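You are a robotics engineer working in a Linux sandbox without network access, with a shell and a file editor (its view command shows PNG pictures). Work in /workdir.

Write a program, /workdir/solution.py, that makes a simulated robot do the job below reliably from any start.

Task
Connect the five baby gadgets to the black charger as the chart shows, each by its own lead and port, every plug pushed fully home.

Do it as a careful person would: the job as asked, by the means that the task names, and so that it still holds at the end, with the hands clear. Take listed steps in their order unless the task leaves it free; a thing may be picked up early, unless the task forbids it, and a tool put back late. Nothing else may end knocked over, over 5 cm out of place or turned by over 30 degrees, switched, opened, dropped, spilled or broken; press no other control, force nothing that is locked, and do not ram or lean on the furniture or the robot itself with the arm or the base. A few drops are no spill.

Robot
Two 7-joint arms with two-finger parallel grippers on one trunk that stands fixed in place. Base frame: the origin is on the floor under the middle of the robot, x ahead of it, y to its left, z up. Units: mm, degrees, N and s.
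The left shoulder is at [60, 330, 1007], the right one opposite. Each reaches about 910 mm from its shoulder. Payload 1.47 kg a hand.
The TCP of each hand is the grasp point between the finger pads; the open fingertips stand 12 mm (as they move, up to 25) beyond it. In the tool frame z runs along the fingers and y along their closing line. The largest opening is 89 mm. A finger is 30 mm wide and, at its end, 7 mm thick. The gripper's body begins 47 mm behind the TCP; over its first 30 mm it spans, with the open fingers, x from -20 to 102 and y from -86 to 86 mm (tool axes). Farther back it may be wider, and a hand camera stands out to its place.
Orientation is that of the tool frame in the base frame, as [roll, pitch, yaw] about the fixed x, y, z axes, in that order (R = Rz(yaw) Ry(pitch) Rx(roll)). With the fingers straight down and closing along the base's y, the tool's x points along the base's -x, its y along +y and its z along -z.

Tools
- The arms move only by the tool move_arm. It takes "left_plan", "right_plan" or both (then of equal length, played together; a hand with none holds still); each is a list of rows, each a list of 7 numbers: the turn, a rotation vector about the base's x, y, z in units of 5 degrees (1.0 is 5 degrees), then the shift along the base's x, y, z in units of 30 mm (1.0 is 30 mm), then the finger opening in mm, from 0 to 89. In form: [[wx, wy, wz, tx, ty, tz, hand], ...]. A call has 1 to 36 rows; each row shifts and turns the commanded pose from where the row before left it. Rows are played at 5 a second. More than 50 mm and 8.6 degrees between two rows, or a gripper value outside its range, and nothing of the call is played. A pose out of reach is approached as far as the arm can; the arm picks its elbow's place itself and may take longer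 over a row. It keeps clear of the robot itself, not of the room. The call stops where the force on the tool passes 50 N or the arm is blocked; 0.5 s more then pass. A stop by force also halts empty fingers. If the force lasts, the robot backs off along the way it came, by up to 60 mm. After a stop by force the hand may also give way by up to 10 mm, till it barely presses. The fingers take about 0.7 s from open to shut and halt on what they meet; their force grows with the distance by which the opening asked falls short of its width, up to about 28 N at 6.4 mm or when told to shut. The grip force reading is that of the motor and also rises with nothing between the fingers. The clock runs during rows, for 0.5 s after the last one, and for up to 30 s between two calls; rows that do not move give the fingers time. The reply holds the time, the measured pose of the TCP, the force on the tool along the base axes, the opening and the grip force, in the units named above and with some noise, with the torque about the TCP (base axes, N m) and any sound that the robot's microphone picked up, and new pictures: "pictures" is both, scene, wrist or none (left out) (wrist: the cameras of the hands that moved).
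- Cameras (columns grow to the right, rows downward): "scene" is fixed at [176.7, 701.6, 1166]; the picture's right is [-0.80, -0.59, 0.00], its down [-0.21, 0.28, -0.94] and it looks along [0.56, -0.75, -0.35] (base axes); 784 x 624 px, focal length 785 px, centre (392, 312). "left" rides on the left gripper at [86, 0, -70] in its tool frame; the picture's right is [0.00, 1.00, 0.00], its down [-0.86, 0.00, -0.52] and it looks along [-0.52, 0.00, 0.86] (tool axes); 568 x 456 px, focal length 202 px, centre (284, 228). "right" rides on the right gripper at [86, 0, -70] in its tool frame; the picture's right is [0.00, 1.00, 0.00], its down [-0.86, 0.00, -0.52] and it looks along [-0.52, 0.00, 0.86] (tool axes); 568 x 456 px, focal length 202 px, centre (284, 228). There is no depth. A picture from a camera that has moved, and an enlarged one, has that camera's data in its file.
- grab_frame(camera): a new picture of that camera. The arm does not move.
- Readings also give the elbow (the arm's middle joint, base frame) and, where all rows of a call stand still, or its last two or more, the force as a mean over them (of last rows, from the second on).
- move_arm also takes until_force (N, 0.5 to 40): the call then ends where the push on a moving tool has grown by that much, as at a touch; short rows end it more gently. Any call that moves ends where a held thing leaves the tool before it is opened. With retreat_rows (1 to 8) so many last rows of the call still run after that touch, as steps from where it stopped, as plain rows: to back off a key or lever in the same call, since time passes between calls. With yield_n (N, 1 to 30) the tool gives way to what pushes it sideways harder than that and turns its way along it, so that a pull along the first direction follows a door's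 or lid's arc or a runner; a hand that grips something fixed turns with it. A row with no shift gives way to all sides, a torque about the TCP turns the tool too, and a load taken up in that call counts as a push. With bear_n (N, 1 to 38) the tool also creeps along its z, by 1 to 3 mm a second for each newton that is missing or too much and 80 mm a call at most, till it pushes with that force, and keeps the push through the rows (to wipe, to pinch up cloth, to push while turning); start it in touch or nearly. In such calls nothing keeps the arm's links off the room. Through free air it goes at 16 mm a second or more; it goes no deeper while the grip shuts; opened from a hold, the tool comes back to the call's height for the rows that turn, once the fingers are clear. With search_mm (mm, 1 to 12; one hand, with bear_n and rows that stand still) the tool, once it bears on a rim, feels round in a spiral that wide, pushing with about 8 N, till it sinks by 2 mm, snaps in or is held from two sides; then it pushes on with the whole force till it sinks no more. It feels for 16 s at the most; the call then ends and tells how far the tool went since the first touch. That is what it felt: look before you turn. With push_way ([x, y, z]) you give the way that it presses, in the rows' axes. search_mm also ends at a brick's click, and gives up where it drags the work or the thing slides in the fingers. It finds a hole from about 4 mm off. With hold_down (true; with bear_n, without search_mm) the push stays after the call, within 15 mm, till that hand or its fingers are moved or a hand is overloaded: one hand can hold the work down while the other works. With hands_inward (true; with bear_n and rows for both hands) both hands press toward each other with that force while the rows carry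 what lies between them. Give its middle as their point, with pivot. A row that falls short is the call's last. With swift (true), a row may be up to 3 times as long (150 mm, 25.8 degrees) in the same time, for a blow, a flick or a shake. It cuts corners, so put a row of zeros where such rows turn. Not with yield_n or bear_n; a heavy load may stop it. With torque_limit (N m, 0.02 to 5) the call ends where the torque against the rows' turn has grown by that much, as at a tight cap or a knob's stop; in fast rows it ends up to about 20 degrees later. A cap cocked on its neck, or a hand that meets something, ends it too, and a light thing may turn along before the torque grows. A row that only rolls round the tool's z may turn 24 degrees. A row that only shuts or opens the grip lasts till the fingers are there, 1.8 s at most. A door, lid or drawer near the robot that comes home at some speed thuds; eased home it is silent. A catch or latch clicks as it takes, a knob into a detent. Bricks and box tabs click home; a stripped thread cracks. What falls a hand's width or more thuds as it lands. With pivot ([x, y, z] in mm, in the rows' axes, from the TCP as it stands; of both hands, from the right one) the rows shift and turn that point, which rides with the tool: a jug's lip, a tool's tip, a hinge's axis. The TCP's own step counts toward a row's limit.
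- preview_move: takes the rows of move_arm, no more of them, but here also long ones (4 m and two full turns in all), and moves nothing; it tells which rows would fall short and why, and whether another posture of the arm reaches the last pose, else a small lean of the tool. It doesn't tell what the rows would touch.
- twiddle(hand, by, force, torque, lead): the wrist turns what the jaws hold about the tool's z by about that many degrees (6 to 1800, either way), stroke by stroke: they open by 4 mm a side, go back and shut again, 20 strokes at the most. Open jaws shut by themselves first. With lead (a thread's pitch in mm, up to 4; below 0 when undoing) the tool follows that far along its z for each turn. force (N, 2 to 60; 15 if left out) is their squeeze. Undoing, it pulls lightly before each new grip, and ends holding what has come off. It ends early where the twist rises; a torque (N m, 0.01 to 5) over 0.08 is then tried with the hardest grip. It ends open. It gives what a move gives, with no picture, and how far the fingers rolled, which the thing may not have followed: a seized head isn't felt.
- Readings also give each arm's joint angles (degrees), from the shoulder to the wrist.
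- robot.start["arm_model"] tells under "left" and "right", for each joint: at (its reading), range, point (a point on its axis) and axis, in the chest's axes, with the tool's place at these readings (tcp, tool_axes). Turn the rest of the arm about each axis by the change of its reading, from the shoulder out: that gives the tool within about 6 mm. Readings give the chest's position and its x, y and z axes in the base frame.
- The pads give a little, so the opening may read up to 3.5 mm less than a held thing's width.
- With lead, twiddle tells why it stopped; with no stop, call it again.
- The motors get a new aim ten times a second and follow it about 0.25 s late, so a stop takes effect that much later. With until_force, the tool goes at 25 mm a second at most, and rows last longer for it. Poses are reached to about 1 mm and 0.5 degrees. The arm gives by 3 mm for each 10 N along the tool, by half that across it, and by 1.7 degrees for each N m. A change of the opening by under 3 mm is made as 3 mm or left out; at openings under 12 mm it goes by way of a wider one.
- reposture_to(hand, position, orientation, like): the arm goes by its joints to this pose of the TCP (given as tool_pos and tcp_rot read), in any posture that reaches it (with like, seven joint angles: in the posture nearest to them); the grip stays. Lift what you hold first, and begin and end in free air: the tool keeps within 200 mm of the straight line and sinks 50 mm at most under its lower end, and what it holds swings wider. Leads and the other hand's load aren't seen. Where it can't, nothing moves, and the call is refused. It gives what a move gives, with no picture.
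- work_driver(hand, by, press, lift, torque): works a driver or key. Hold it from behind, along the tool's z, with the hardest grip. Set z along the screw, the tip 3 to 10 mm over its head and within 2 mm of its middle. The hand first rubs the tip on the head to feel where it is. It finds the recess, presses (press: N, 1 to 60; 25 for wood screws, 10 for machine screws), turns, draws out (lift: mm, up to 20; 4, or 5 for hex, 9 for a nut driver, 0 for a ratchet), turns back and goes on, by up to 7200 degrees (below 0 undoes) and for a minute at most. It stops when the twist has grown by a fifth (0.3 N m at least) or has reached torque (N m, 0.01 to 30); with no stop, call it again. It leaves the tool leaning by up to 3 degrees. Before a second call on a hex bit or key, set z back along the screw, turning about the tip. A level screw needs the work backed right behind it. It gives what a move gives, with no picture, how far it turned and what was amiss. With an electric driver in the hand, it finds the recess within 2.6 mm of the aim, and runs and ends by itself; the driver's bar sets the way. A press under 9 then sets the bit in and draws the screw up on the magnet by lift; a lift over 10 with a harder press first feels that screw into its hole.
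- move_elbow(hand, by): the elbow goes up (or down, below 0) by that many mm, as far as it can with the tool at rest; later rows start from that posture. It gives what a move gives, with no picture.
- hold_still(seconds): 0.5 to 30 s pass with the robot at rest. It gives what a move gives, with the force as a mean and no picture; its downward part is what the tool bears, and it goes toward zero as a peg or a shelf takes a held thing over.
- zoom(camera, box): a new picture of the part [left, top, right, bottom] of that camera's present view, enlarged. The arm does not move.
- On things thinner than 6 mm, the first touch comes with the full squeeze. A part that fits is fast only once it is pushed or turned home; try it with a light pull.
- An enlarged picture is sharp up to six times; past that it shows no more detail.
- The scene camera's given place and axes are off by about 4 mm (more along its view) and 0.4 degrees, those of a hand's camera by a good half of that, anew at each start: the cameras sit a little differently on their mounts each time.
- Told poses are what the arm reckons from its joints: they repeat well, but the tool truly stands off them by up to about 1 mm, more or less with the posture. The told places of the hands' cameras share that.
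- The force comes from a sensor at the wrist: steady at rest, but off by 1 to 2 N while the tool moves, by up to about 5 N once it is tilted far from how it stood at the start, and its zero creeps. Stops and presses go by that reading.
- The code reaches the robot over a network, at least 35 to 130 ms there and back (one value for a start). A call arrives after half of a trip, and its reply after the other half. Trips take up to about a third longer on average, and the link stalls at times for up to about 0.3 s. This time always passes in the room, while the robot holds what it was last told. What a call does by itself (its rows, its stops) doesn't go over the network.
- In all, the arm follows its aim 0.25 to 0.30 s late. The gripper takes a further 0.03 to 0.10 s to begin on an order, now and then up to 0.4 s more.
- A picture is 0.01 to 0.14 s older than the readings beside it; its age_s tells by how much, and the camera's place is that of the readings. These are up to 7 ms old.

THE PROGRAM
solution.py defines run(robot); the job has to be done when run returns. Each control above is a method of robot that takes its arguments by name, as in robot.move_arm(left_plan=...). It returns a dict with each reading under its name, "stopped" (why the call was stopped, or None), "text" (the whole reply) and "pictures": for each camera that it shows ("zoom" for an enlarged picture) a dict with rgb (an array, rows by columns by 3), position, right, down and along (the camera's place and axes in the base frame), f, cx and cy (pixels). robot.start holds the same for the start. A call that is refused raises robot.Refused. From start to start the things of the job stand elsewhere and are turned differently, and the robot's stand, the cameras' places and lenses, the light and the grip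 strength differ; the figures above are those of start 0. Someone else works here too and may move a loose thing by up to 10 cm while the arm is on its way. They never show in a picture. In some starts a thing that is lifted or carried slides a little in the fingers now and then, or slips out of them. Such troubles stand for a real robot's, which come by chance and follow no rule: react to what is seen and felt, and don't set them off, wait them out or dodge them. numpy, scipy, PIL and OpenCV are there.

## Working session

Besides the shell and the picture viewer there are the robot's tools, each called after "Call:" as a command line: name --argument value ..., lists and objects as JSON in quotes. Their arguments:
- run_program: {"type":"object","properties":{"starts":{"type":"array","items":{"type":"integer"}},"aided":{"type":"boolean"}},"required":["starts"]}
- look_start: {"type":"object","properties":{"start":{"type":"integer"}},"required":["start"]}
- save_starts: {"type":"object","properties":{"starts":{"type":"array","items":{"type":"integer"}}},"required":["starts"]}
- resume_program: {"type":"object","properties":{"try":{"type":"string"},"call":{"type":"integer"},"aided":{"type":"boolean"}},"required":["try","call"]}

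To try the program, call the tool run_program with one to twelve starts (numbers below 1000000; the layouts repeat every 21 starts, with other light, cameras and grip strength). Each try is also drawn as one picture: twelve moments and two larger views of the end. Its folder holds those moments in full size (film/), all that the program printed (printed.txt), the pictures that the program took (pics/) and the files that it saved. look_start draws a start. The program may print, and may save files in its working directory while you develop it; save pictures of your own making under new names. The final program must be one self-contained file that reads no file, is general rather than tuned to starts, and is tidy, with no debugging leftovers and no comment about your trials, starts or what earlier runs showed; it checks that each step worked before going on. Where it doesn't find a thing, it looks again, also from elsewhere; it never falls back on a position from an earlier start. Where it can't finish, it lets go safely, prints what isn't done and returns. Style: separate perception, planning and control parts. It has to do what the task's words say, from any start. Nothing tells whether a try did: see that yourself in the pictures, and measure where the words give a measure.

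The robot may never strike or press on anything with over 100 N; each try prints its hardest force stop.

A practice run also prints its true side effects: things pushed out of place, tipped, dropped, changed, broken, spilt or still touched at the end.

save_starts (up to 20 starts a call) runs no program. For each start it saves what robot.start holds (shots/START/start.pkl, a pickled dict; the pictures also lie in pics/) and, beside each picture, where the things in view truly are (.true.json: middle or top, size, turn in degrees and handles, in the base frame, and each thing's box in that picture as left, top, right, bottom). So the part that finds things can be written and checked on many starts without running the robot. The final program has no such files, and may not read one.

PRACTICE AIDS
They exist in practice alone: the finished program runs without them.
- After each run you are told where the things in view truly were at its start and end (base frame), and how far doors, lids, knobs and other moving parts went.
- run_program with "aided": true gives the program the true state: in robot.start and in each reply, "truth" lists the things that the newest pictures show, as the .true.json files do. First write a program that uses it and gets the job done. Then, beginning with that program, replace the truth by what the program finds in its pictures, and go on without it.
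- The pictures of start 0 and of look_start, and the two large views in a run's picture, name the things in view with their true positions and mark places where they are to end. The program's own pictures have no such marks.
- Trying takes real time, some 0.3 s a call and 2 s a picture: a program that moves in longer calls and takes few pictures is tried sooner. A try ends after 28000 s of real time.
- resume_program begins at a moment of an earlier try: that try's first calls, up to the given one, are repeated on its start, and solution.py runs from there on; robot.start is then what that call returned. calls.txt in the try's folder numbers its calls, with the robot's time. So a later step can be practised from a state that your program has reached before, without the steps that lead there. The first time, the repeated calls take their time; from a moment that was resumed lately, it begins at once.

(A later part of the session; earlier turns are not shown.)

```bash
cd /workdir && cat src/p3_planning.py
```

```text
# ---------------------------------------------------------------------------------------------
# Planning: what goes where, and in which order
# ---------------------------------------------------------------------------------------------

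CHARGER_HEIGHT = 74.0
GADGET_HEIGHT = 165.0
# A depth is a distance in front of the row of sockets.
TABLE_DEPTH = 200.0
HANGING_DEPTH = 80.0
BEND_DEPTH = 130.0
MOST_DRAGS = 4


@dataclass(eq=False)
class Connection:
    """One plug and the socket that it belongs in."""
    colour: str
    size: str
    socket: Socket
    home: bool = False
    snapped: bool = False
    tries: int = 0

    def __str__(self):
        return f"{self.size} {self.colour} plug"

    @property
    def seat(self):
        """Where the middle of the plug is once it is home."""
        return self.socket.position - (PLUG_LENGTH / 2, 0, 0)


@dataclass(eq=False)
class Lead:
    """A lead with its two connections, the places at which taking hold of it has failed, and
    (place, size) of the plugs that have been looked at closely."""
    colour: str
    ends: tuple
    length: float = 250.0
    drags: int = 0
    bad_places: list = field(default_factory=list)
    known_sizes: list = field(default_factory=list)

    def __str__(self):
        return f"{self.colour} lead"

    def other(self, end):
        return self.ends[self.ends[0] is end]

    @property
    def tether(self):
        """How far the loose plug can lie from the bend of the cord that leaves the other one's socket."""
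        return np.sqrt((self.length - 57) ** 2 - (BEND_DEPTH - PLUG_LENGTH / 2) ** 2)

    def loop(self):
        """How the cord will lie once both plugs are home."""
        first, last = (end.seat[:2] for end in self.ends)
        share = np.linspace(0, 1, 80)[:, None]
        weights = (1 - share) ** (3, 2, 1, 0) * share ** (0, 1, 2, 3) * (1, 3, 3, 1)
        bows = [weights @ [first, first - (out, 0), last - (out, 0), last] for out in range(100, 260, 10)]
        return min(bows, key=lambda bow: abs(np.linalg.norm(np.diff(bow, axis=0), axis=1).sum() + 8 - self.length))


@dataclass
class Bench:
    """The table's height and the row of sockets, from the robot's left to its right."""
    table: float
    sockets: list

    @property
    def ports(self):
        return [socket for socket in self.sockets if socket.kind == "port"]

    @property
    def gadgets(self):
        return [socket for socket in self.sockets if socket.kind != "port"]

    @property
    def middle(self):
        return (self.sockets[0].position[1] + self.sockets[-1].position[1]) / 2

    @property
    def line(self):
        """Slope and offset of the line along which most of the fronts stand."""
        x, y, _ = np.transpose([socket.position for socket in self.gadgets])
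        slope = np.median([(x[i] - x[k]) / (y[i] - y[k]) for i in range(len(x)) for k in range(i)])
        return slope, np.median(x - slope * y)

    @property
    def yaw(self):
        return -np.degrees(np.arctan(self.line[0]))

    @property
    def standing_out(self):
        return [socket for socket in self.sockets if np.polyval(self.line, socket.position[1]) - socket.position[0] > 2.5]

    def slide(self, socket, y):
        """Takes over that a socket has moved along the row, and with a port the whole charger."""
        shift = (0, y - socket.position[1], 0)
        for moved in self.ports if socket.kind == "port" else [socket]:
            moved.position = moved.position + shift

    def relocate(self, sockets, found):
        """Takes over what was found for these sockets; tells whether each of them was among it."""
        costs = np.array([[np.sum(((old.position - new.position) * (1, 1, 30)) ** 2)
                           + 1e6 * ((old.kind == "port") != (new.kind == "port")) for new in found] for old in sockets])
        rows, columns = linear_sum_assignment(costs.reshape(len(sockets), len(found)))
        if len(rows) < len(sockets) or np.any(costs[rows, columns] > 120 ** 2):
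            return False
        shifts = [found[column].position - old.position for old, column in zip(sockets, columns) if old.kind == "port"]
        for port in self.ports if shifts else ():
            port.position = port.position + np.mean(shifts, axis=0)
        for old, column in zip(sockets, columns):
            old.position, old.kind, old.label = found[column].position, found[column].kind, found[column].label
        return True

    def face(self, y):
        """How far ahead the fronts of the gadgets stand."""
        x, ys, _ = np.transpose([socket.position for socket in self.sockets[::-1]])
        return np.interp(y, ys, x)

    def depth(self, points):
        return self.face(points[..., 1]) - points[..., 0]

    def clearance(self, points):
        """The least distance by which points stay in front of the gadgets or above them."""
        over_charger = np.abs(points[:, 1] - self.ports[2].position[1]) < 3 * PORT_PITCH - 6
        top = self.table + np.where(over_charger, CHARGER_HEIGHT, GADGET_HEIGHT)
        return np.maximum(self.depth(points), points[:, 2] - top).min()


def assign_sockets(chart, bench):
    """The leads with the sockets that the chart gives them; None if its names can't be told apart."""
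    likeness = np.array([[word_likeness(word, socket.label) for socket in bench.gadgets] for _, word in chart])
    rows, columns = linear_sum_assignment(-likeness)
    note("likeness", columns, (100 * likeness[rows, columns]).round())  #DEV
    if np.sort(likeness[rows, columns])[1] < 0.6:
        return None
    return [Lead(colour, (Connection(colour, "large", port), Connection(colour, "small", bench.gadgets[column])))
            for (colour, _), port, column in zip(chart, bench.ports, columns)]


def match_plugs(lead, table_map):
    """{open connection: sighting} for a lead's loose plugs; reopens a connection whose plug has come out."""
    seen = [sighting for sighting in table_map.plugs(lead.colour)
            if not any(end.home and table_map.shadows(sighting, end.seat) for end in lead.ends)]
    for end in lead.ends:
        if end.home and not table_map.shows(lead.colour, end.seat): note("  not seen at home", end)  #DEV
        if end.home and len(seen) > sum(not e.home for e in lead.ends) and not table_map.shows(lead.colour, end.seat):
            end.home = False
    waiting = [end for end in lead.ends if not end.home]

    def mismatch(end, sighting):
        sizes = [size for place, size in lead.known_sizes if np.linalg.norm(place - sighting.pose[:2]) < 15]
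        width = PLUG_WIDTH[sizes[-1]] if sizes else sighting.breadth - 0.5
        return (width - PLUG_WIDTH[end.size]) ** 2 + 0.005 * abs(sighting.pose[1] - end.seat[1])

    costs = np.array([[mismatch(end, sighting) for sighting in seen] for end in waiting], float)
    matched = {waiting[row]: seen[column]
               for row, column in zip(*linear_sum_assignment(costs.reshape(len(waiting), len(seen))))}
    if len(matched) == 2:
        first, second = (sighting.pose[:2] for sighting in matched.values())
        lead.length = max(lead.length, np.linalg.norm(first - second))
    return matched


def plug_places(lead, sightings, table_map):
    """Where a lead's loose plugs lie. One that is hidden is put at the far end of its cord, a bad place."""
    places = {end: sightings[end].pose[:2] for end in lead.ends if end in sightings}
    cord = table_map.points(lead.colour)
    for end in lead.ends:
        if not end.home and end not in places and len(cord):
            other = lead.other(end)
            places[end] = cord[np.linalg.norm(cord - places.get(other, other.seat[:2]), axis=1).argmax()]
            lead.bad_places.append(places[end])
            note("  hidden", end, places[end])  #DEV
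    return places


def nearness(places, points, margin):
    """1 for places within the margin of any of the points, and 0 for those well beyond it."""
    if len(points) == 0:
        return np.zeros(places.shape[:-1])
    return np.exp(-(np.maximum(cKDTree(points).query(places)[0] - margin, 0) / 11) ** 2)


def ramp(value, start, width):
    return np.maximum((value - start) / width, 0)


def hanging_leg(connection):
    """Points under the part of a plugged-in cord that doesn't rest on the table."""
    return connection.socket.position[:2] - np.outer(np.arange(0, HANGING_DEPTH, 5), (1, 0))


def bend(connection):
    return connection.socket.position[:2] - (BEND_DEPTH, 0)


@dataclass
class Obstacle:
    """A lead as it is in the way of the others: (points, margin, weight) parts, and its loop if closed."""
    parts: list
    loop: np.ndarray = None

    def crowding(self, places):
        return np.max([weight * nearness(places, points, margin) for points, margin, weight in self.parts], axis=0)

    def encloses(self, places):
        x, y = self.loop[np.argsort(self.loop[:, 1])].T
        return places[..., 0] > np.interp(places[..., 1], y, x, left=np.inf, right=np.inf) - 6

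    def snag(self, places, anchors, goal):
        """How badly a cord from places to anchors, lying under the loop, would wrap it on the way to goal."""
        if self.loop is None:
            return 0.0
        cords = np.linspace(places, anchors + 0 * places, 16)
        doubled_back = (cords[..., 1] - goal[1]) * np.sign(places[:, 1] - goal[1])
        passed = self.encloses(cords) & (np.abs(cords[..., 1] - goal[1]) < np.abs(places[:, 1] - goal[1]) + 1)
        return np.minimum(ramp(np.max(doubled_back * passed, axis=0), 10, 60), 1.2)


@dataclass
class Drag:
    """Taking a lead by its cord, at grip, and shifting it."""
    lead: Lead
    grip: np.ndarray
    shift: np.ndarray


class Forecast:
    """Finds the order of the leads in which their loops bury and snag the later ones least.

    places holds where the plug of each open connection lies. A trouble of 1 is about a failed try.
    """

    def __init__(self, leads, places, table_map, bench):
        self.places, self.table_map, self.bench = places, table_map, bench
        self.open = [lead for lead in leads if any(end in places for end in lead.ends)]
        self.now = {lead: self.as_it_lies(lead) for lead in leads}
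        self.closed = {lead: Obstacle([(lead.loop(), 16, 1.0), *((hanging_leg(end), 20, 1.5) for end in lead.ends)],
                                      lead.loop()) for lead in self.open}
        self.troubles = {lead: self.trouble(lead, {end: places[end][None] for end in lead.ends if end in places})
                         for lead in self.open}
        self.totals = {order: sum(self.least(lead, order[:index]) for index, lead in enumerate(order))
                       for order in permutations(self.open)}
        self.order = min(self.totals, key=self.totals.get)
        note("order", *[f"{lead.colour[0]}:" + "/".join(f"{e.size[0]}{v[0]:.1f}" for e, v in self.troubles[lead](self.order[:i]).items()) for i, lead in enumerate(self.order)])  #DEV

    def as_it_lies(self, lead):
        home = [end for end in lead.ends if end.home]
        cord = self.table_map.points(lead.colour)
        cord = cord[self.bench.depth(cord) > HANGING_DEPTH - 20] if len(home) == 2 else cord
        parts = [(cord, 14, 1.0) if home else (cord, 11, 0.35),
                 ([self.places[end] for end in lead.ends if end in self.places], 25, 1.0),
                 *((hanging_leg(end), 20, 1.5) for end in home)]
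        return Obstacle(parts, lead.loop() if len(home) == 2 else None)

    def remoteness(self, places):
        """The trouble of places at the table's edge or too far aside for the cameras."""
        return (ramp(self.bench.depth(places), TABLE_DEPTH - 15, 15)
                + ramp(np.abs(places[:, 1] - self.bench.middle), 470, 40))

    def awkwardness(self, lead, places):
        """The trouble of taking hold at places, whatever the other leads do."""
        depth = self.bench.depth(places)
        return (np.minimum(ramp(-depth, -44, 12), 1.5) + ramp(-depth, -64, 150) + self.remoteness(places)
                + sum(0.7 * nearness(places, [bad], 12) for bad in lead.bad_places))

    def trouble(self, lead, places):
        """For candidate places of a lead's loose plugs: a function that, given the leads that are closed
        before it, tells the trouble of beginning with either end."""
        others = [other for other in self.now if other is not lead]
        own, by_other = {}, {}
        for first, place in places.items():
            second = lead.other(first)
            picks = [(first, place, places.get(second, bend(second)))]
            own[first] = 0.0
            if second in places:
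                offset = places[second] - bend(first)
                distance = np.linalg.norm(offset, axis=1)
                trailed = bend(first) + offset * np.minimum(lead.tether / distance, 1)[:, None]
                picks.append((second, trailed, bend(first)))
                # A slack cord pushes the loose plug about, and a taut one trails it past the others.
                own[first] = (np.minimum(ramp(lead.tether - distance, 25, 110), 0.7)
                              + ramp(distance, lead.tether, 1000))
            own[first] += sum(self.awkwardness(lead, at) for _, at, _ in picks)
            for other in others:
                by_other[first, other] = [
                    sum(obstacle.crowding(at) + obstacle.snag(at, anchor, end.seat) for end, at, anchor in picks)
                    for obstacle in (self.now[other], self.closed.get(other, self.now[other]))]
        delay = 0.3 * any(end.home for end in lead.ends)
        return lambda before: {first: own[first] + delay * len(before)
                               + sum(by_other[first, other][other in before] for other in others) for first in places}

    def least(self, lead, before):
        return min(self.troubles[lead](before).values())[0]

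    def drags(self, lead):
        """The grips and shifts of all drags of a lead, their own trouble, and where they leave its plugs."""
        loose = [end for end in lead.ends if end in self.places]
        cord = self.table_map.points(lead.colour)
        cord = cord[np.unique(cord // 16, axis=0, return_index=True)[1]]
        to_plug = cKDTree([self.places[end] for end in loose]).query(cord)[0]
        cord = cord[(to_plug > 40) & (to_plug < 190)]
        steps = np.array([(x, y) for x in range(-90, 91, 15) for y in range(-200, 201, 20) if np.hypot(x, y) > 25])
        grips, shifts = np.repeat(cord, len(steps), axis=0), np.tile(steps, (len(cord), 1))
        goals = grips + shifts
        others = [obstacle for other, obstacle in self.now.items() if other is not lead]
        legs = [point for other in self.now for end in other.ends if end.home for point in hanging_leg(end)]
        effort = (0.4 + 0.001 * np.linalg.norm(shifts, axis=1) + self.awkwardness(lead, grips)
                  + self.awkwardness(lead, goals) + 1.5 * nearness(np.linspace(grips, goals, 8), legs, 20).max(axis=0)
                  + ramp(-self.bench.depth(grips), -56, 12)
                  + sum(2 * obstacle.crowding(grips) + 0.5 * obstacle.crowding(goals) for obstacle in others))
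        places = {}
        for end in lead.ends:
            if end in loose:
                piece = np.linalg.norm(self.places[end] - grips, axis=1)
                offset = self.places[end] - goals
                distance = np.maximum(np.linalg.norm(offset, axis=1), 1)
                trailed = goals + offset * np.minimum(piece / distance, 1)[:, None]
                # A short piece of cord is stiff enough to push its plug along; a long one bows.
                places[end] = np.where(piece[:, None] < 90, self.places[end] + shifts, trailed)
                effort += (piece >= 90) * ramp(piece - distance, 30, 120) + self.remoteness(places[end])
                effort += 0.5 * sum(obstacle.crowding(places[end]) for obstacle in others)
            elif end.home:
                piece = lead.length - np.linalg.norm(self.places[loose[0]] - grips, axis=1)
                effort += ramp(np.linalg.norm(goals - end.seat[:2], axis=1) - piece, -55, 15)
        return grips, shifts, effort, places

    def next_action(self):
        """The connection to make next, or a drag that is better done first."""
        first = self.troubles[self.order[0]](())
        best, action = self.totals[self.order], min(first, key=lambda end: first[end][0])
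        for lead in self.open:
            if lead.drags >= MOST_DRAGS:
                continue
            rest = {}
            for order, total in self.totals.items():
                before = frozenset(order[:order.index(lead)])
                rest[before] = min(rest.get(before, np.inf), total - self.least(lead, before))
            grips, shifts, effort, places = self.drags(lead)
            if len(grips) == 0:
                continue
            trouble = self.trouble(lead, places)
            totals = effort + np.min([cost + value for before, cost in rest.items()
                                      for value in trouble(before).values()], axis=0)
            index = totals.argmin()
            if totals[index] < best:
                note("  better", lead, grips[index], shifts[index], round(effort[index], 2), round(best, 2), round(totals[index], 2))  #DEV
                best, action = totals[index], Drag(lead, grips[index], shifts[index])
        return action


# ---------------------------------------------------------------------------------------------
# Planning: grasps and paths
# ---------------------------------------------------------------------------------------------

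SHOULDER = np.array([60.0, 330.0])
WRIST_BEHIND_HAND = 245.0
WRIST_REACH = 715.0
# The hand leans back from the gadgets, which are taller than the charger.
GRASP_TILT = {"large": 4.0, "small": 12.0}
PLUG_STICKS_OUT = 4.5
CARRY_HEIGHT = 82.0
STAND_OFF = 30.0


@dataclass
class Grasp:
    pose: np.ndarray
    opening: float
    cost: float


def raised(pose, by):
    """The pose, lifted the way that the hand leans sideways."""
    return shifted(pose, *(by * frame(yaw=pose[3], roll=pose[5])[:3, 2]))


def hand_hull(pose, opening):
    """The outermost points of a hand."""
    half = opening / 2
    profile = [(15, half + 7, -FINGER_REACH), (15, half + 18, 20), (12, half + 28, 28), (12, half + 37, 35),
               (12, 0.5 * half + 50, 38), (12, 0.6 * half + 57, 41), (20, 53, 47), (20, 53, 110)]
    points = [(fore * x, side * y, z) for x, y, z in profile for fore in (1, -1) for side in (1, -1)]
    points += [(x, side * 20, z) for x, z in ((58, 80), (-108, 63)) for side in (1, -1)]
    return transform(frame(*pose), points)


def pose_around(plug, opening, tilt, lean, floor):
    """The hand's pose with the plug between its fingers and their lowest corner at floor."""
    front = transform(frame(tilt=tilt), (FINGER_HALF_WIDTH, 0, -FINGER_REACH))
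    leaning = frame(*plug[:4], 0, lean)
    pose = pose_of(leaning @ frame(PLUG_LENGTH / 2 - PLUG_STICKS_OUT - front[0], 0, -front[2], tilt=tilt), plug[3])
    return raised(pose, (floor - hand_hull(pose, opening)[:, 2].min()) / leaning[2, 2])


def plan_grasp(thing, width, tilt, bench, cords=(), plugs=()):
    """The best way to put the fingers round a plug or a cord of that width; None if there is no room.

    cords and plugs are points on those of the other leads.
    """
    def under_fingers(points, opening):
        x, y = ((np.reshape(points, (-1, 2)) - thing[:2]) @ frame(yaw=thing[3])[:2, :2]).T
        middle = PLUG_LENGTH / 2 - PLUG_STICKS_OUT - FINGER_HALF_WIDTH
        return np.sum((np.abs(x - middle) < FINGER_HALF_WIDTH + 1) & (np.abs(y) < opening / 2 + FINGER_THICKNESS + 1))

    options = []
    for lean in (0, 4, -4, 8, -8, 12, -12, 16, -16):
        for play in (12, 8, 5):
            opening = width + play + 6 * abs(np.sin(np.radians(lean)))
            pose = pose_around(thing, opening, tilt, lean, bench.table)
            if bench.clearance(hand_hull(pose, opening)) > 2.5 and under_fingers(plugs, opening) < 12:
                hindrance = np.sqrt(under_fingers(cords, opening)) + under_fingers(plugs, opening)
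                options.append(Grasp(pose, opening, 0.5 * abs(lean) + 0.2 * (12 - play) + 0.5 * hindrance))
    return min(options, key=lambda grasp: grasp.cost, default=None)


def other_leads(table_map, colour):
    """Points on the cords, and points on the plugs, of all leads but this one."""
    others = [other for other in LEAD_COLOURS if other != colour]
    plugs = [transform(frame(*plug.pose), (x, y, 0))[:2] for other in others for plug in table_map.plugs(other)
             for x in range(-14, 22) for y in np.arange(1 - plug.breadth / 2, plug.breadth / 2)]
    return np.concatenate([table_map.points(other) for other in others]), plugs


def plan_cord_grasp(table_map, colour, point, heading, bench):
    """The grasp of a lead's bare cord next to a point, with about that yaw; None if there is none."""
    piece = table_map.cord_near(colour, point)
    if piece is None:
        return None
    cord = np.array([*piece[0], bench.table + CORD_THICKNESS / 2, unwrap(piece[1], heading, 180), 0, 0])
    return plan_grasp(cord, CORD_THICKNESS, 0, bench, *other_leads(table_map, colour))


def drag_goal(pose, shift, bench):
    """The pose, shifted as far as the gadgets leave room, with the fingertips above the loose plugs."""
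    goal = shifted(pose, *shift, PLUG_THICKNESS + 2)
    return shifted(goal, x=min(bench.clearance(hand_hull(goal, CORD_THICKNESS + 12)) - 3, 0))


def rolling_paths(plug, bench):
    """The ways in which the fingertips can take a plug that stands on its side and lay it on its broad face."""
    def rolled(yaw, angle, height):
        start = pose_around(shifted(plug, yaw=yaw), PLUG_THICKNESS, 0, 0, bench.table + 7.5)
        hand = np.linalg.inv(frame(*plug[:4])) @ frame(*start)
        pose = pose_of(frame(*plug[:4], 0, angle) @ hand, start[3])
        return shifted(pose, z=bench.table + height - hand_hull(pose, PLUG_THICKNESS + 8)[:, 2].min())

    # It is turned farther than needed at first, so that the whole lead turns over with it.
    steps = ((0, 150), (0, 7.5), (0, 25), (45, 22), (80, 14), (54, 14), (54, -3))
    paths = [[rolled(yaw, way * angle, height) for angle, height in steps] for yaw in (0, 180) for way in (1, -1)]
    return [path for path in paths if min(bench.clearance(hand_hull(pose, PLUG_THICKNESS + 12)) for pose in path) > 2.5]


def plug_in_socket(position, yaw, gap):
    """The frame of a plug that is lined up with a socket, with that gap before its body."""
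    return frame(*position, yaw) @ frame(-PLUG_LENGTH / 2 - gap)


def unwound_yaw(lead, connection, yaw):
    """The plug's yaw, counted so that turning it to zero lays its cord in a plain bow."""
    return unwrap(yaw, 45 * np.sign(connection.seat[1] - lead.other(connection).seat[1]))


def strain(side, pose):
    """How hard an arm finds a pose: 0 where it is easy, about 1 and more at its limits."""
    wrist = transform(frame(*pose), (0, 0, WRIST_BEHIND_HAND))[:2] - SHOULDER * [1, side]
    last_joint = side * (pose[3] - np.degrees(np.arctan2(wrist[1], wrist[0]))) - 180
    return max(np.linalg.norm(wrist) - WRIST_REACH + 50, 0) / 50 + max(abs(last_joint) - 170, 0) / 40


def ways_to_reach(paths):
    """(side, path) for the paths with whole turns added to their yaw, the easiest first."""
    ways = [(side, [shifted(pose, yaw=turn) for pose in path])
            for path in paths for side in (1, -1) for turn in (-360, 0, 360)]
    costs = [np.mean([strain(side, pose) - 3e-5 * side * pose[1] for pose in path]) for side, path in ways]
    return [ways[index] for index in np.argsort(costs, kind="stable") if costs[index] < 2]


def carry_path(start, goal, bench):
    """From near the table up, over what is plugged in already, and down to the goal."""
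    def above(pose):
        return np.array([min(pose[0], bench.face(pose[1]) - 80), pose[1], bench.table + CARRY_HEIGHT, *pose[3:]])

    return [above(start), above(goal), goal]


def connecting_path(plug, grasp, socket, bench):
    """Roughly the whole way of a hand, from high above a lying plug to the plug's socket."""
    hand = np.linalg.inv(frame(*plug)) @ frame(*grasp.pose)
    before, home = (pose_of(plug_in_socket(socket.position, bench.yaw, gap) @ hand) for gap in (STAND_OFF + 10, -4))
    return [raised(grasp.pose, 170), grasp.pose, *carry_path(grasp.pose, before, bench), home]
```

```bash
cd /workdir && cat src/p4_control.py
```

```text
# ---------------------------------------------------------------------------------------------
# Control
# ---------------------------------------------------------------------------------------------

# The most that a row shifts and turns.
BRISK, CAREFUL, SLOW, CREEP = (42, 8.2), (24, 7), (5, 3), (2, 1)
ROUGH_PREVIEW = (120, 45)
ROWS_PER_CALL = 36
# N for each mm that the arm is held back, along a plug and across it.
STIFFNESS_ALONG, STIFFNESS_ACROSS = 2.2, 4.0
# A harder push makes a plug slide in the fingers.
HARDEST_GRIPPED_PUSH = 32.0
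HARDEST_SHOVE = 43.0
# A harder pull on a cord moves the things that it is wound round or plugged into.
HARDEST_TUG = 4.0


def rows_between(start, end, opening, count):
    frames = [frame(*pose) for pose in np.linspace(start, end, count + 1)]
    return [[*(Rotation.from_matrix(b[:3, :3] @ a[:3, :3].T).as_rotvec(degrees=True) / 5).tolist(),
             *((b[:3, 3] - a[:3, 3]) / 30).tolist(), float(opening)] for a, b in zip(frames, frames[1:])]


def row_count(start, end, pace):
    change = np.subtract(end, start)
    return int(max(1, np.ceil(np.linalg.norm(change[:3]) / pace[0]), np.ceil(np.abs(change[3:]).sum() / pace[1])))


def play(plans, **options):
    """Plays the rows of {arm: rows} together, in as many calls as they take."""
    robot = next(iter(plans)).robot
    for first in range(0, max(map(len, plans.values())), ROWS_PER_CALL):
        parts = {f"{arm.name}_plan": rows[first:first + ROWS_PER_CALL] for arm, rows in plans.items()}
        try:
            reply = robot.move_arm(**parts, **options)
        except robot.Refused as refusal:
            raise Setback(f"a move was refused ({refusal})") from refusal
        for arm in plans:
            arm.reply = reply
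            arm.heard_snap |= "snap" in reply["text"]
        if reply["stopped"]:
            break


def move_together(goals, settle=0):
    """Moves each arm of {arm: pose} at once; gives the arms that did not arrive."""
    count = max(row_count(arm.pose, goal, BRISK) for arm, goal in goals.items())
    play({arm: rows_between(arm.pose, goal, arm.opening, count) + arm.still_rows(settle) for arm, goal in goals.items()})
    return [arm for arm, goal in goals.items() if not arm.arrived(goal)]


class Arm:
    """One arm with its gripper and camera. Its pose is the one that it was last told to hold."""

    def __init__(self, robot, name):
        self.robot, self.name = robot, name
        self.side = 1 if name == "left" else -1
        self.correction = np.eye(4)
        self.opening = WIDE_OPEN
        self.reply = robot.start
        self.heard_snap = False
        self.pose = np.zeros(6)
        self.take_bearing()

    def read(self, quantity):
        return np.array(self.reply[f"{self.name}_{quantity}"], float)

    def measured(self, near_yaw):
        matrix = frame(*self.read("tool_pos"))
        matrix[:3, :3] = Rotation.from_euler("xyz", self.read("tcp_rot"), degrees=True).as_matrix() @ TOOL_TO_HAND
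        return pose_of(matrix, near_yaw)

    def take_bearing(self):
        """Sets the pose from the readings, with the yaw counted as the last joint is wound."""
        self.pose = self.measured(self.side * (self.read("joint angles")[6] + 180))

    @property
    def width(self):
        return float(self.read("grip_width"))

    @property
    def is_contorted(self):
        first, second, third = self.read("joint angles")[:3]
        return second < 0 or max(abs(first), abs(third)) > 100

    def rows(self, path, pace):
        return [row for start, end in zip([self.pose, *path], path)
                for row in rows_between(start, end, self.opening, row_count(start, end, pace))]

    def still_rows(self, count):
        return [[0.0] * 6 + [float(self.opening)]] * count

    def ran_to(self, goal):
        """Takes over the outcome of rows that lead to the goal; tells whether all were played."""
        if self.reply["stopped"]:
            self.take_bearing()
            return False
        self.pose = np.array(goal, float)
        return True

    def arrived(self, goal, within=15):
        """As ran_to, for a hand in free air, whose readings then set the reckoned pose right."""
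        error = self.measured(goal[3]) - goal
        if self.reply["stopped"] or np.abs(error).max() > 2.5: note("  short", self.name, np.array(goal), error, str(self.reply["stopped"])[:90], self.read("ft_force"), self.read("joint angles"))  #DEV
        if not self.ran_to(goal):
            return False
        self.pose += error * (1.0 if np.abs(error).max() > 2 else 0.5)
        return np.abs(error[:3]).max() < within and np.abs(error[3:]).max() < 6

    def move(self, *path, pace=BRISK, opening=None, settle=0, within=15):
        """Moves through free air."""
        self.opening = self.opening if opening is None else opening
        for _ in range(2):
            play({self: self.rows(path, pace) + self.still_rows(settle)})
            if self.arrived(path[-1], within):
                return
            # The robot also stops when empty fingers part from a thing that both of them touched.
            if "held thing" not in str(self.reply["stopped"]):
                break
        raise Setback(f"the {self.name} hand did not get where it should")

    def press(self, *path, pace=SLOW):
        """Moves where something may hold the hand back by a few millimetres."""
        play({self: self.rows(path, pace)})
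        if not self.ran_to(path[-1]):
            note("  press stopped", self.reply["stopped"])  #DEV
            raise Setback(f"the {self.name} hand was stopped")

    def feel(self, *path, force, pace):
        """Moves along the path till something pushes back; tells whether anything did."""
        play({self: self.rows(path, pace)}, until_force=force)
        return not self.ran_to(path[-1])

    def carry(self, *path):
        """Moves what the hand holds along the path, and gives way if its lead catches on anything."""
        width = self.width
        for waypoint in path:
            start = self.pose
            for last in (False, True):
                caught = self.feel(waypoint, force=HARDEST_TUG, pace=CAREFUL)
                if caught: note("  carry stopped", self.pose, self.read("ft_force"), self.width, self.reply["stopped"])  #DEV
                if self.width < 0.6 * width:
                    raise Setback("it slipped out of the fingers")
                if not caught:
                    break
                if last:
                    back = start - self.pose
                    self.press(self.pose + back * min(30 / max(np.linalg.norm(back[:3]), 1), 1))
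                    raise Setback("its lead caught on something")

    def grip(self, opening):
        self.opening = opening
        play({self: self.still_rows(2)})

    def close(self, width):
        """Shuts the fingers on a thing of that width; a leaning hand sinks so that they stay low."""
        lower = shifted(self.pose, z=-(self.opening - width) / 2 * abs(np.sin(np.radians(self.pose[5]))))
        self.opening = 0
        self.press(self.pose, lower, lower)

    def land(self, grasp):
        """Lowers the open fingers on either side of a plug or a cord till they touch the table."""
        self.move(raised(grasp.pose, 30), opening=grasp.opening, pace=CAREFUL)
        self.move(raised(grasp.pose, 16), pace=CAREFUL, within=3)
        touched = self.feel(raised(grasp.pose, -4), force=3, pace=CREEP)
        height = self.read("tool_pos")[2] - grasp.pose[2]
        note("  touch", touched, height, self.read("ft_force"), grasp)  #DEV
        if height > CORD_THICKNESS + 1.5:
            raise Setback("the fingers came down on something")
        self.press(shifted(grasp.pose, z=height + 0.5 if touched else 0), pace=CREEP)

    def can_follow(self, *path):
        try:
            text = self.robot.preview_move(**{f"{self.name}_plan": self.rows(path, ROUGH_PREVIEW)})["text"]
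        except self.robot.Refused as refusal:
            note("  preview refused", refusal)  #DEV
            return False
        if "fall short" in text: note("  preview", self.name, text[:260])  #DEV
        return "fall short" not in text

    def reposture(self, pose):
        """Goes to the pose by the joints, into the plain posture with the elbow up; tells whether it could."""
        hand = frame(*pose)
        wrist = transform(hand, (0, 0, WRIST_BEHIND_HAND))[:2] - SHOULDER * [1, self.side]
        inward = -self.side * np.degrees(np.arctan2(wrist[1], wrist[0]))
        like = [inward + 10, 20, -10, 105, 0, 55, np.clip(self.side * pose[3] + inward - 180, -170, 170)]
        orientation = Rotation.from_matrix(hand[:3, :3] @ TOOL_TO_HAND).as_euler("xyz", degrees=True)
        try:
            self.reply = self.robot.reposture_to(hand=self.name, position=[float(v) for v in pose[:3]],
                                                 orientation=orientation.tolist(), like=[float(v) for v in like])
        except self.robot.Refused as refusal:
            note("  reposture refused", refusal)  #DEV
            return False
        note("  reposture", self.name, self.read("joint angles"), self.reply["t"])  #DEV
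        self.take_bearing()
        return True

    def look(self, point=None, zoom=1.0):
        """A picture from the hand's camera, enlarged about a point of the room."""
        if point is None:
            picture = self.robot.grab_frame(camera=self.name)["pictures"][self.name]
        else:
            whole = self.robot.start["pictures"][self.name]
            camera = frame(*self.pose) @ self.correction @ CAMERA_MOUNT
            middle = View(None, camera, None, whole["f"], np.array([whole["cx"], whole["cy"]])).project(point)
            half = PICTURE_SIZE / zoom / 2
            middle = np.clip(middle, half, PICTURE_SIZE - half)
            box = [int(round(edge)) for edge in (*(middle - half), *(middle + half))]
            picture = self.robot.zoom(camera=self.name, box=box)["pictures"]["zoom"]
        return View.from_picture(picture, self.correction)


class Hold:
    """A plug between an arm's fingers."""

    def __init__(self, arm, colour, shape, in_hand):
        self.arm, self.colour, self.shape, self.in_hand = arm, colour, shape, in_hand

    @property
    def plug(self):
        return pose_of(frame(*self.arm.pose) @ frame(*self.in_hand), self.arm.pose[3])

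    @property
    def sticks_out(self):
        """How far the plug's body stands out ahead of the fingers."""
        corner = transform(np.linalg.inv(frame(*self.in_hand)), (FINGER_HALF_WIDTH, 0, -FINGER_REACH))
        return PLUG_LENGTH / 2 - corner[0]

    @property
    def is_sound(self):
        """Whether the plug sits well enough in the fingers to be pushed home."""
        lean = -self.in_hand[4] - GRASP_TILT[self.shape.size]
        return 1.5 < self.sticks_out < 12 and self.in_hand[2] > -FINGER_REACH - 3.5 and -5 < lean < 14

    def hand_for(self, plug_frame, near_yaw):
        return pose_of(plug_frame @ np.linalg.inv(frame(*self.in_hand)), near_yaw)

    def measure(self, view):
        """Finds the plug's pose in the hand from a picture; tells whether that is about as before."""
        excess = self.arm.width - self.shape.width
        if not -1.5 < excess < 3:
            note("  width", self.arm.width)  #DEV
            raise Setback("the fingers are not closed on the plug alone")
        square = excess < 0.3
        expected = self.in_hand * (1, 0, 1, 0, 1, not square)
        self.in_hand, support = fit_held_plug(view, self.colour, self.shape, expected, square)
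        note("  held", self.arm.width, "was", expected, "is", self.in_hand, support); dump("held", view=view, colour=self.colour, shape=self.shape, was=expected, pose=self.in_hand, width=self.arm.width)  #DEV
        if support < 0.35:
            raise Setback("the plug can't be made out between the fingers")
        change = self.in_hand - expected
        return np.linalg.norm(change[:3]) < 1.8 and abs(change[4]) < 5 and (support > 0.75 or abs(change[5]) < 5)


class Insertion:
    """Pushes a held plug into the socket ahead of it, in steps that give way to the sides."""

    def __init__(self, arm):
        self.arm = arm
        self.unloaded = arm.read("ft_force")
        arm.heard_snap = False

    @property
    def push(self):
        return self.unloaded[0] - self.arm.read("ft_force")[0]

    @property
    def side_load(self):
        return self.arm.read("ft_force")[1:] - self.unloaded[1:]

    @property
    def progress(self):
        return self.arm.read("tool_pos")[0]

    def step(self, ahead):
        load = self.side_load * (self.push > 1.5)
        give = np.sign(load) * np.clip((np.abs(load) - 0.7) / STIFFNESS_ACROSS, 0, 1)
        self.arm.press(shifted(self.arm.pose, ahead, *give))
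        self.trace.append(f"{self.progress % 100:.1f}/{self.push:.0f}/{self.side_load[0]:.0f},{self.side_load[1]:.0f}" + "*" * self.arm.heard_snap)  #DEV

    def advance(self, force, travel):
        """Steps on till the push has that force, the hand has gone that far or the plug snaps in."""
        end = self.progress + travel
        self.trace = []  #DEV
        for _ in range(30):
            if self.push > force or self.progress > end or self.arm.heard_snap:
                break
            self.step(2.2)
        note("  adv", force, *self.trace); self.trace = []  #DEV

    def ease(self, force):
        """Takes the strain out of the arm, but for that push."""
        self.arm.press(shifted(self.arm.measured(self.arm.pose[3]), x=force / STIFFNESS_ALONG))
        self.trace.append(f"e{self.progress % 100:.1f}/{self.push:.0f}/{self.side_load[0]:.0f},{self.side_load[1]:.0f}")  #DEV

    def find_opening(self):
        """Sets the tip on the socket and feels round its rim; tells whether it has sunk in."""
        self.advance(1.5, 14)
        rim = self.progress
        self.advance(12, 1.0)
        if self.progress > rim + 0.8 or self.arm.heard_snap:
            return True
        self.ease(7)
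        rim, centre = self.progress, self.arm.pose
        for radius in (1.2, 2.2, 3.2):
            for angle in np.linspace(0, 2 * np.pi, round(4.5 * radius + 1), endpoint=False):
                self.arm.press(shifted(centre, y=radius * np.sin(angle), z=-radius * np.cos(angle)))
                note("  feel", radius, np.degrees(angle), self.progress - rim, self.push, self.side_load)  #DEV
                if self.progress > rim + 0.6 or np.linalg.norm(self.side_load) > self.push + 4:
                    return True
        return False

    def push_home(self, force, travel):
        """Pushes on till the plug snaps in and goes no farther; tells whether it did."""
        self.advance(force, travel)
        for _ in range(4 * self.arm.heard_snap):
            before = self.progress
            if self.push < force + 3:
                self.step(1.8)
            if self.progress - before < 0.3:
                break
        self.ease(1)
        note("  push", self.arm.heard_snap, "", *self.trace, self.arm.width)  #DEV
        return self.arm.heard_snap

    def is_stuck(self):
        """Whether a light pull finds the plug held by the socket."""
        self.ease(-5)
        stuck = self.push < -1.5
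        self.ease(0)
        note("  stuck", stuck, *self.trace)  #DEV
        return stuck

    def shove(self):
        """Lets go of a plug that is part of the way in, and pushes it on from behind."""
        arm = self.arm
        arm.grip(arm.width + 8)
        arm.press(shifted(arm.pose, x=-PLUG_LENGTH - 9, z=-2))
        arm.grip(SLEEVE_THICKNESS + 2)
        return self.push_home(HARDEST_SHOVE, 30)
```

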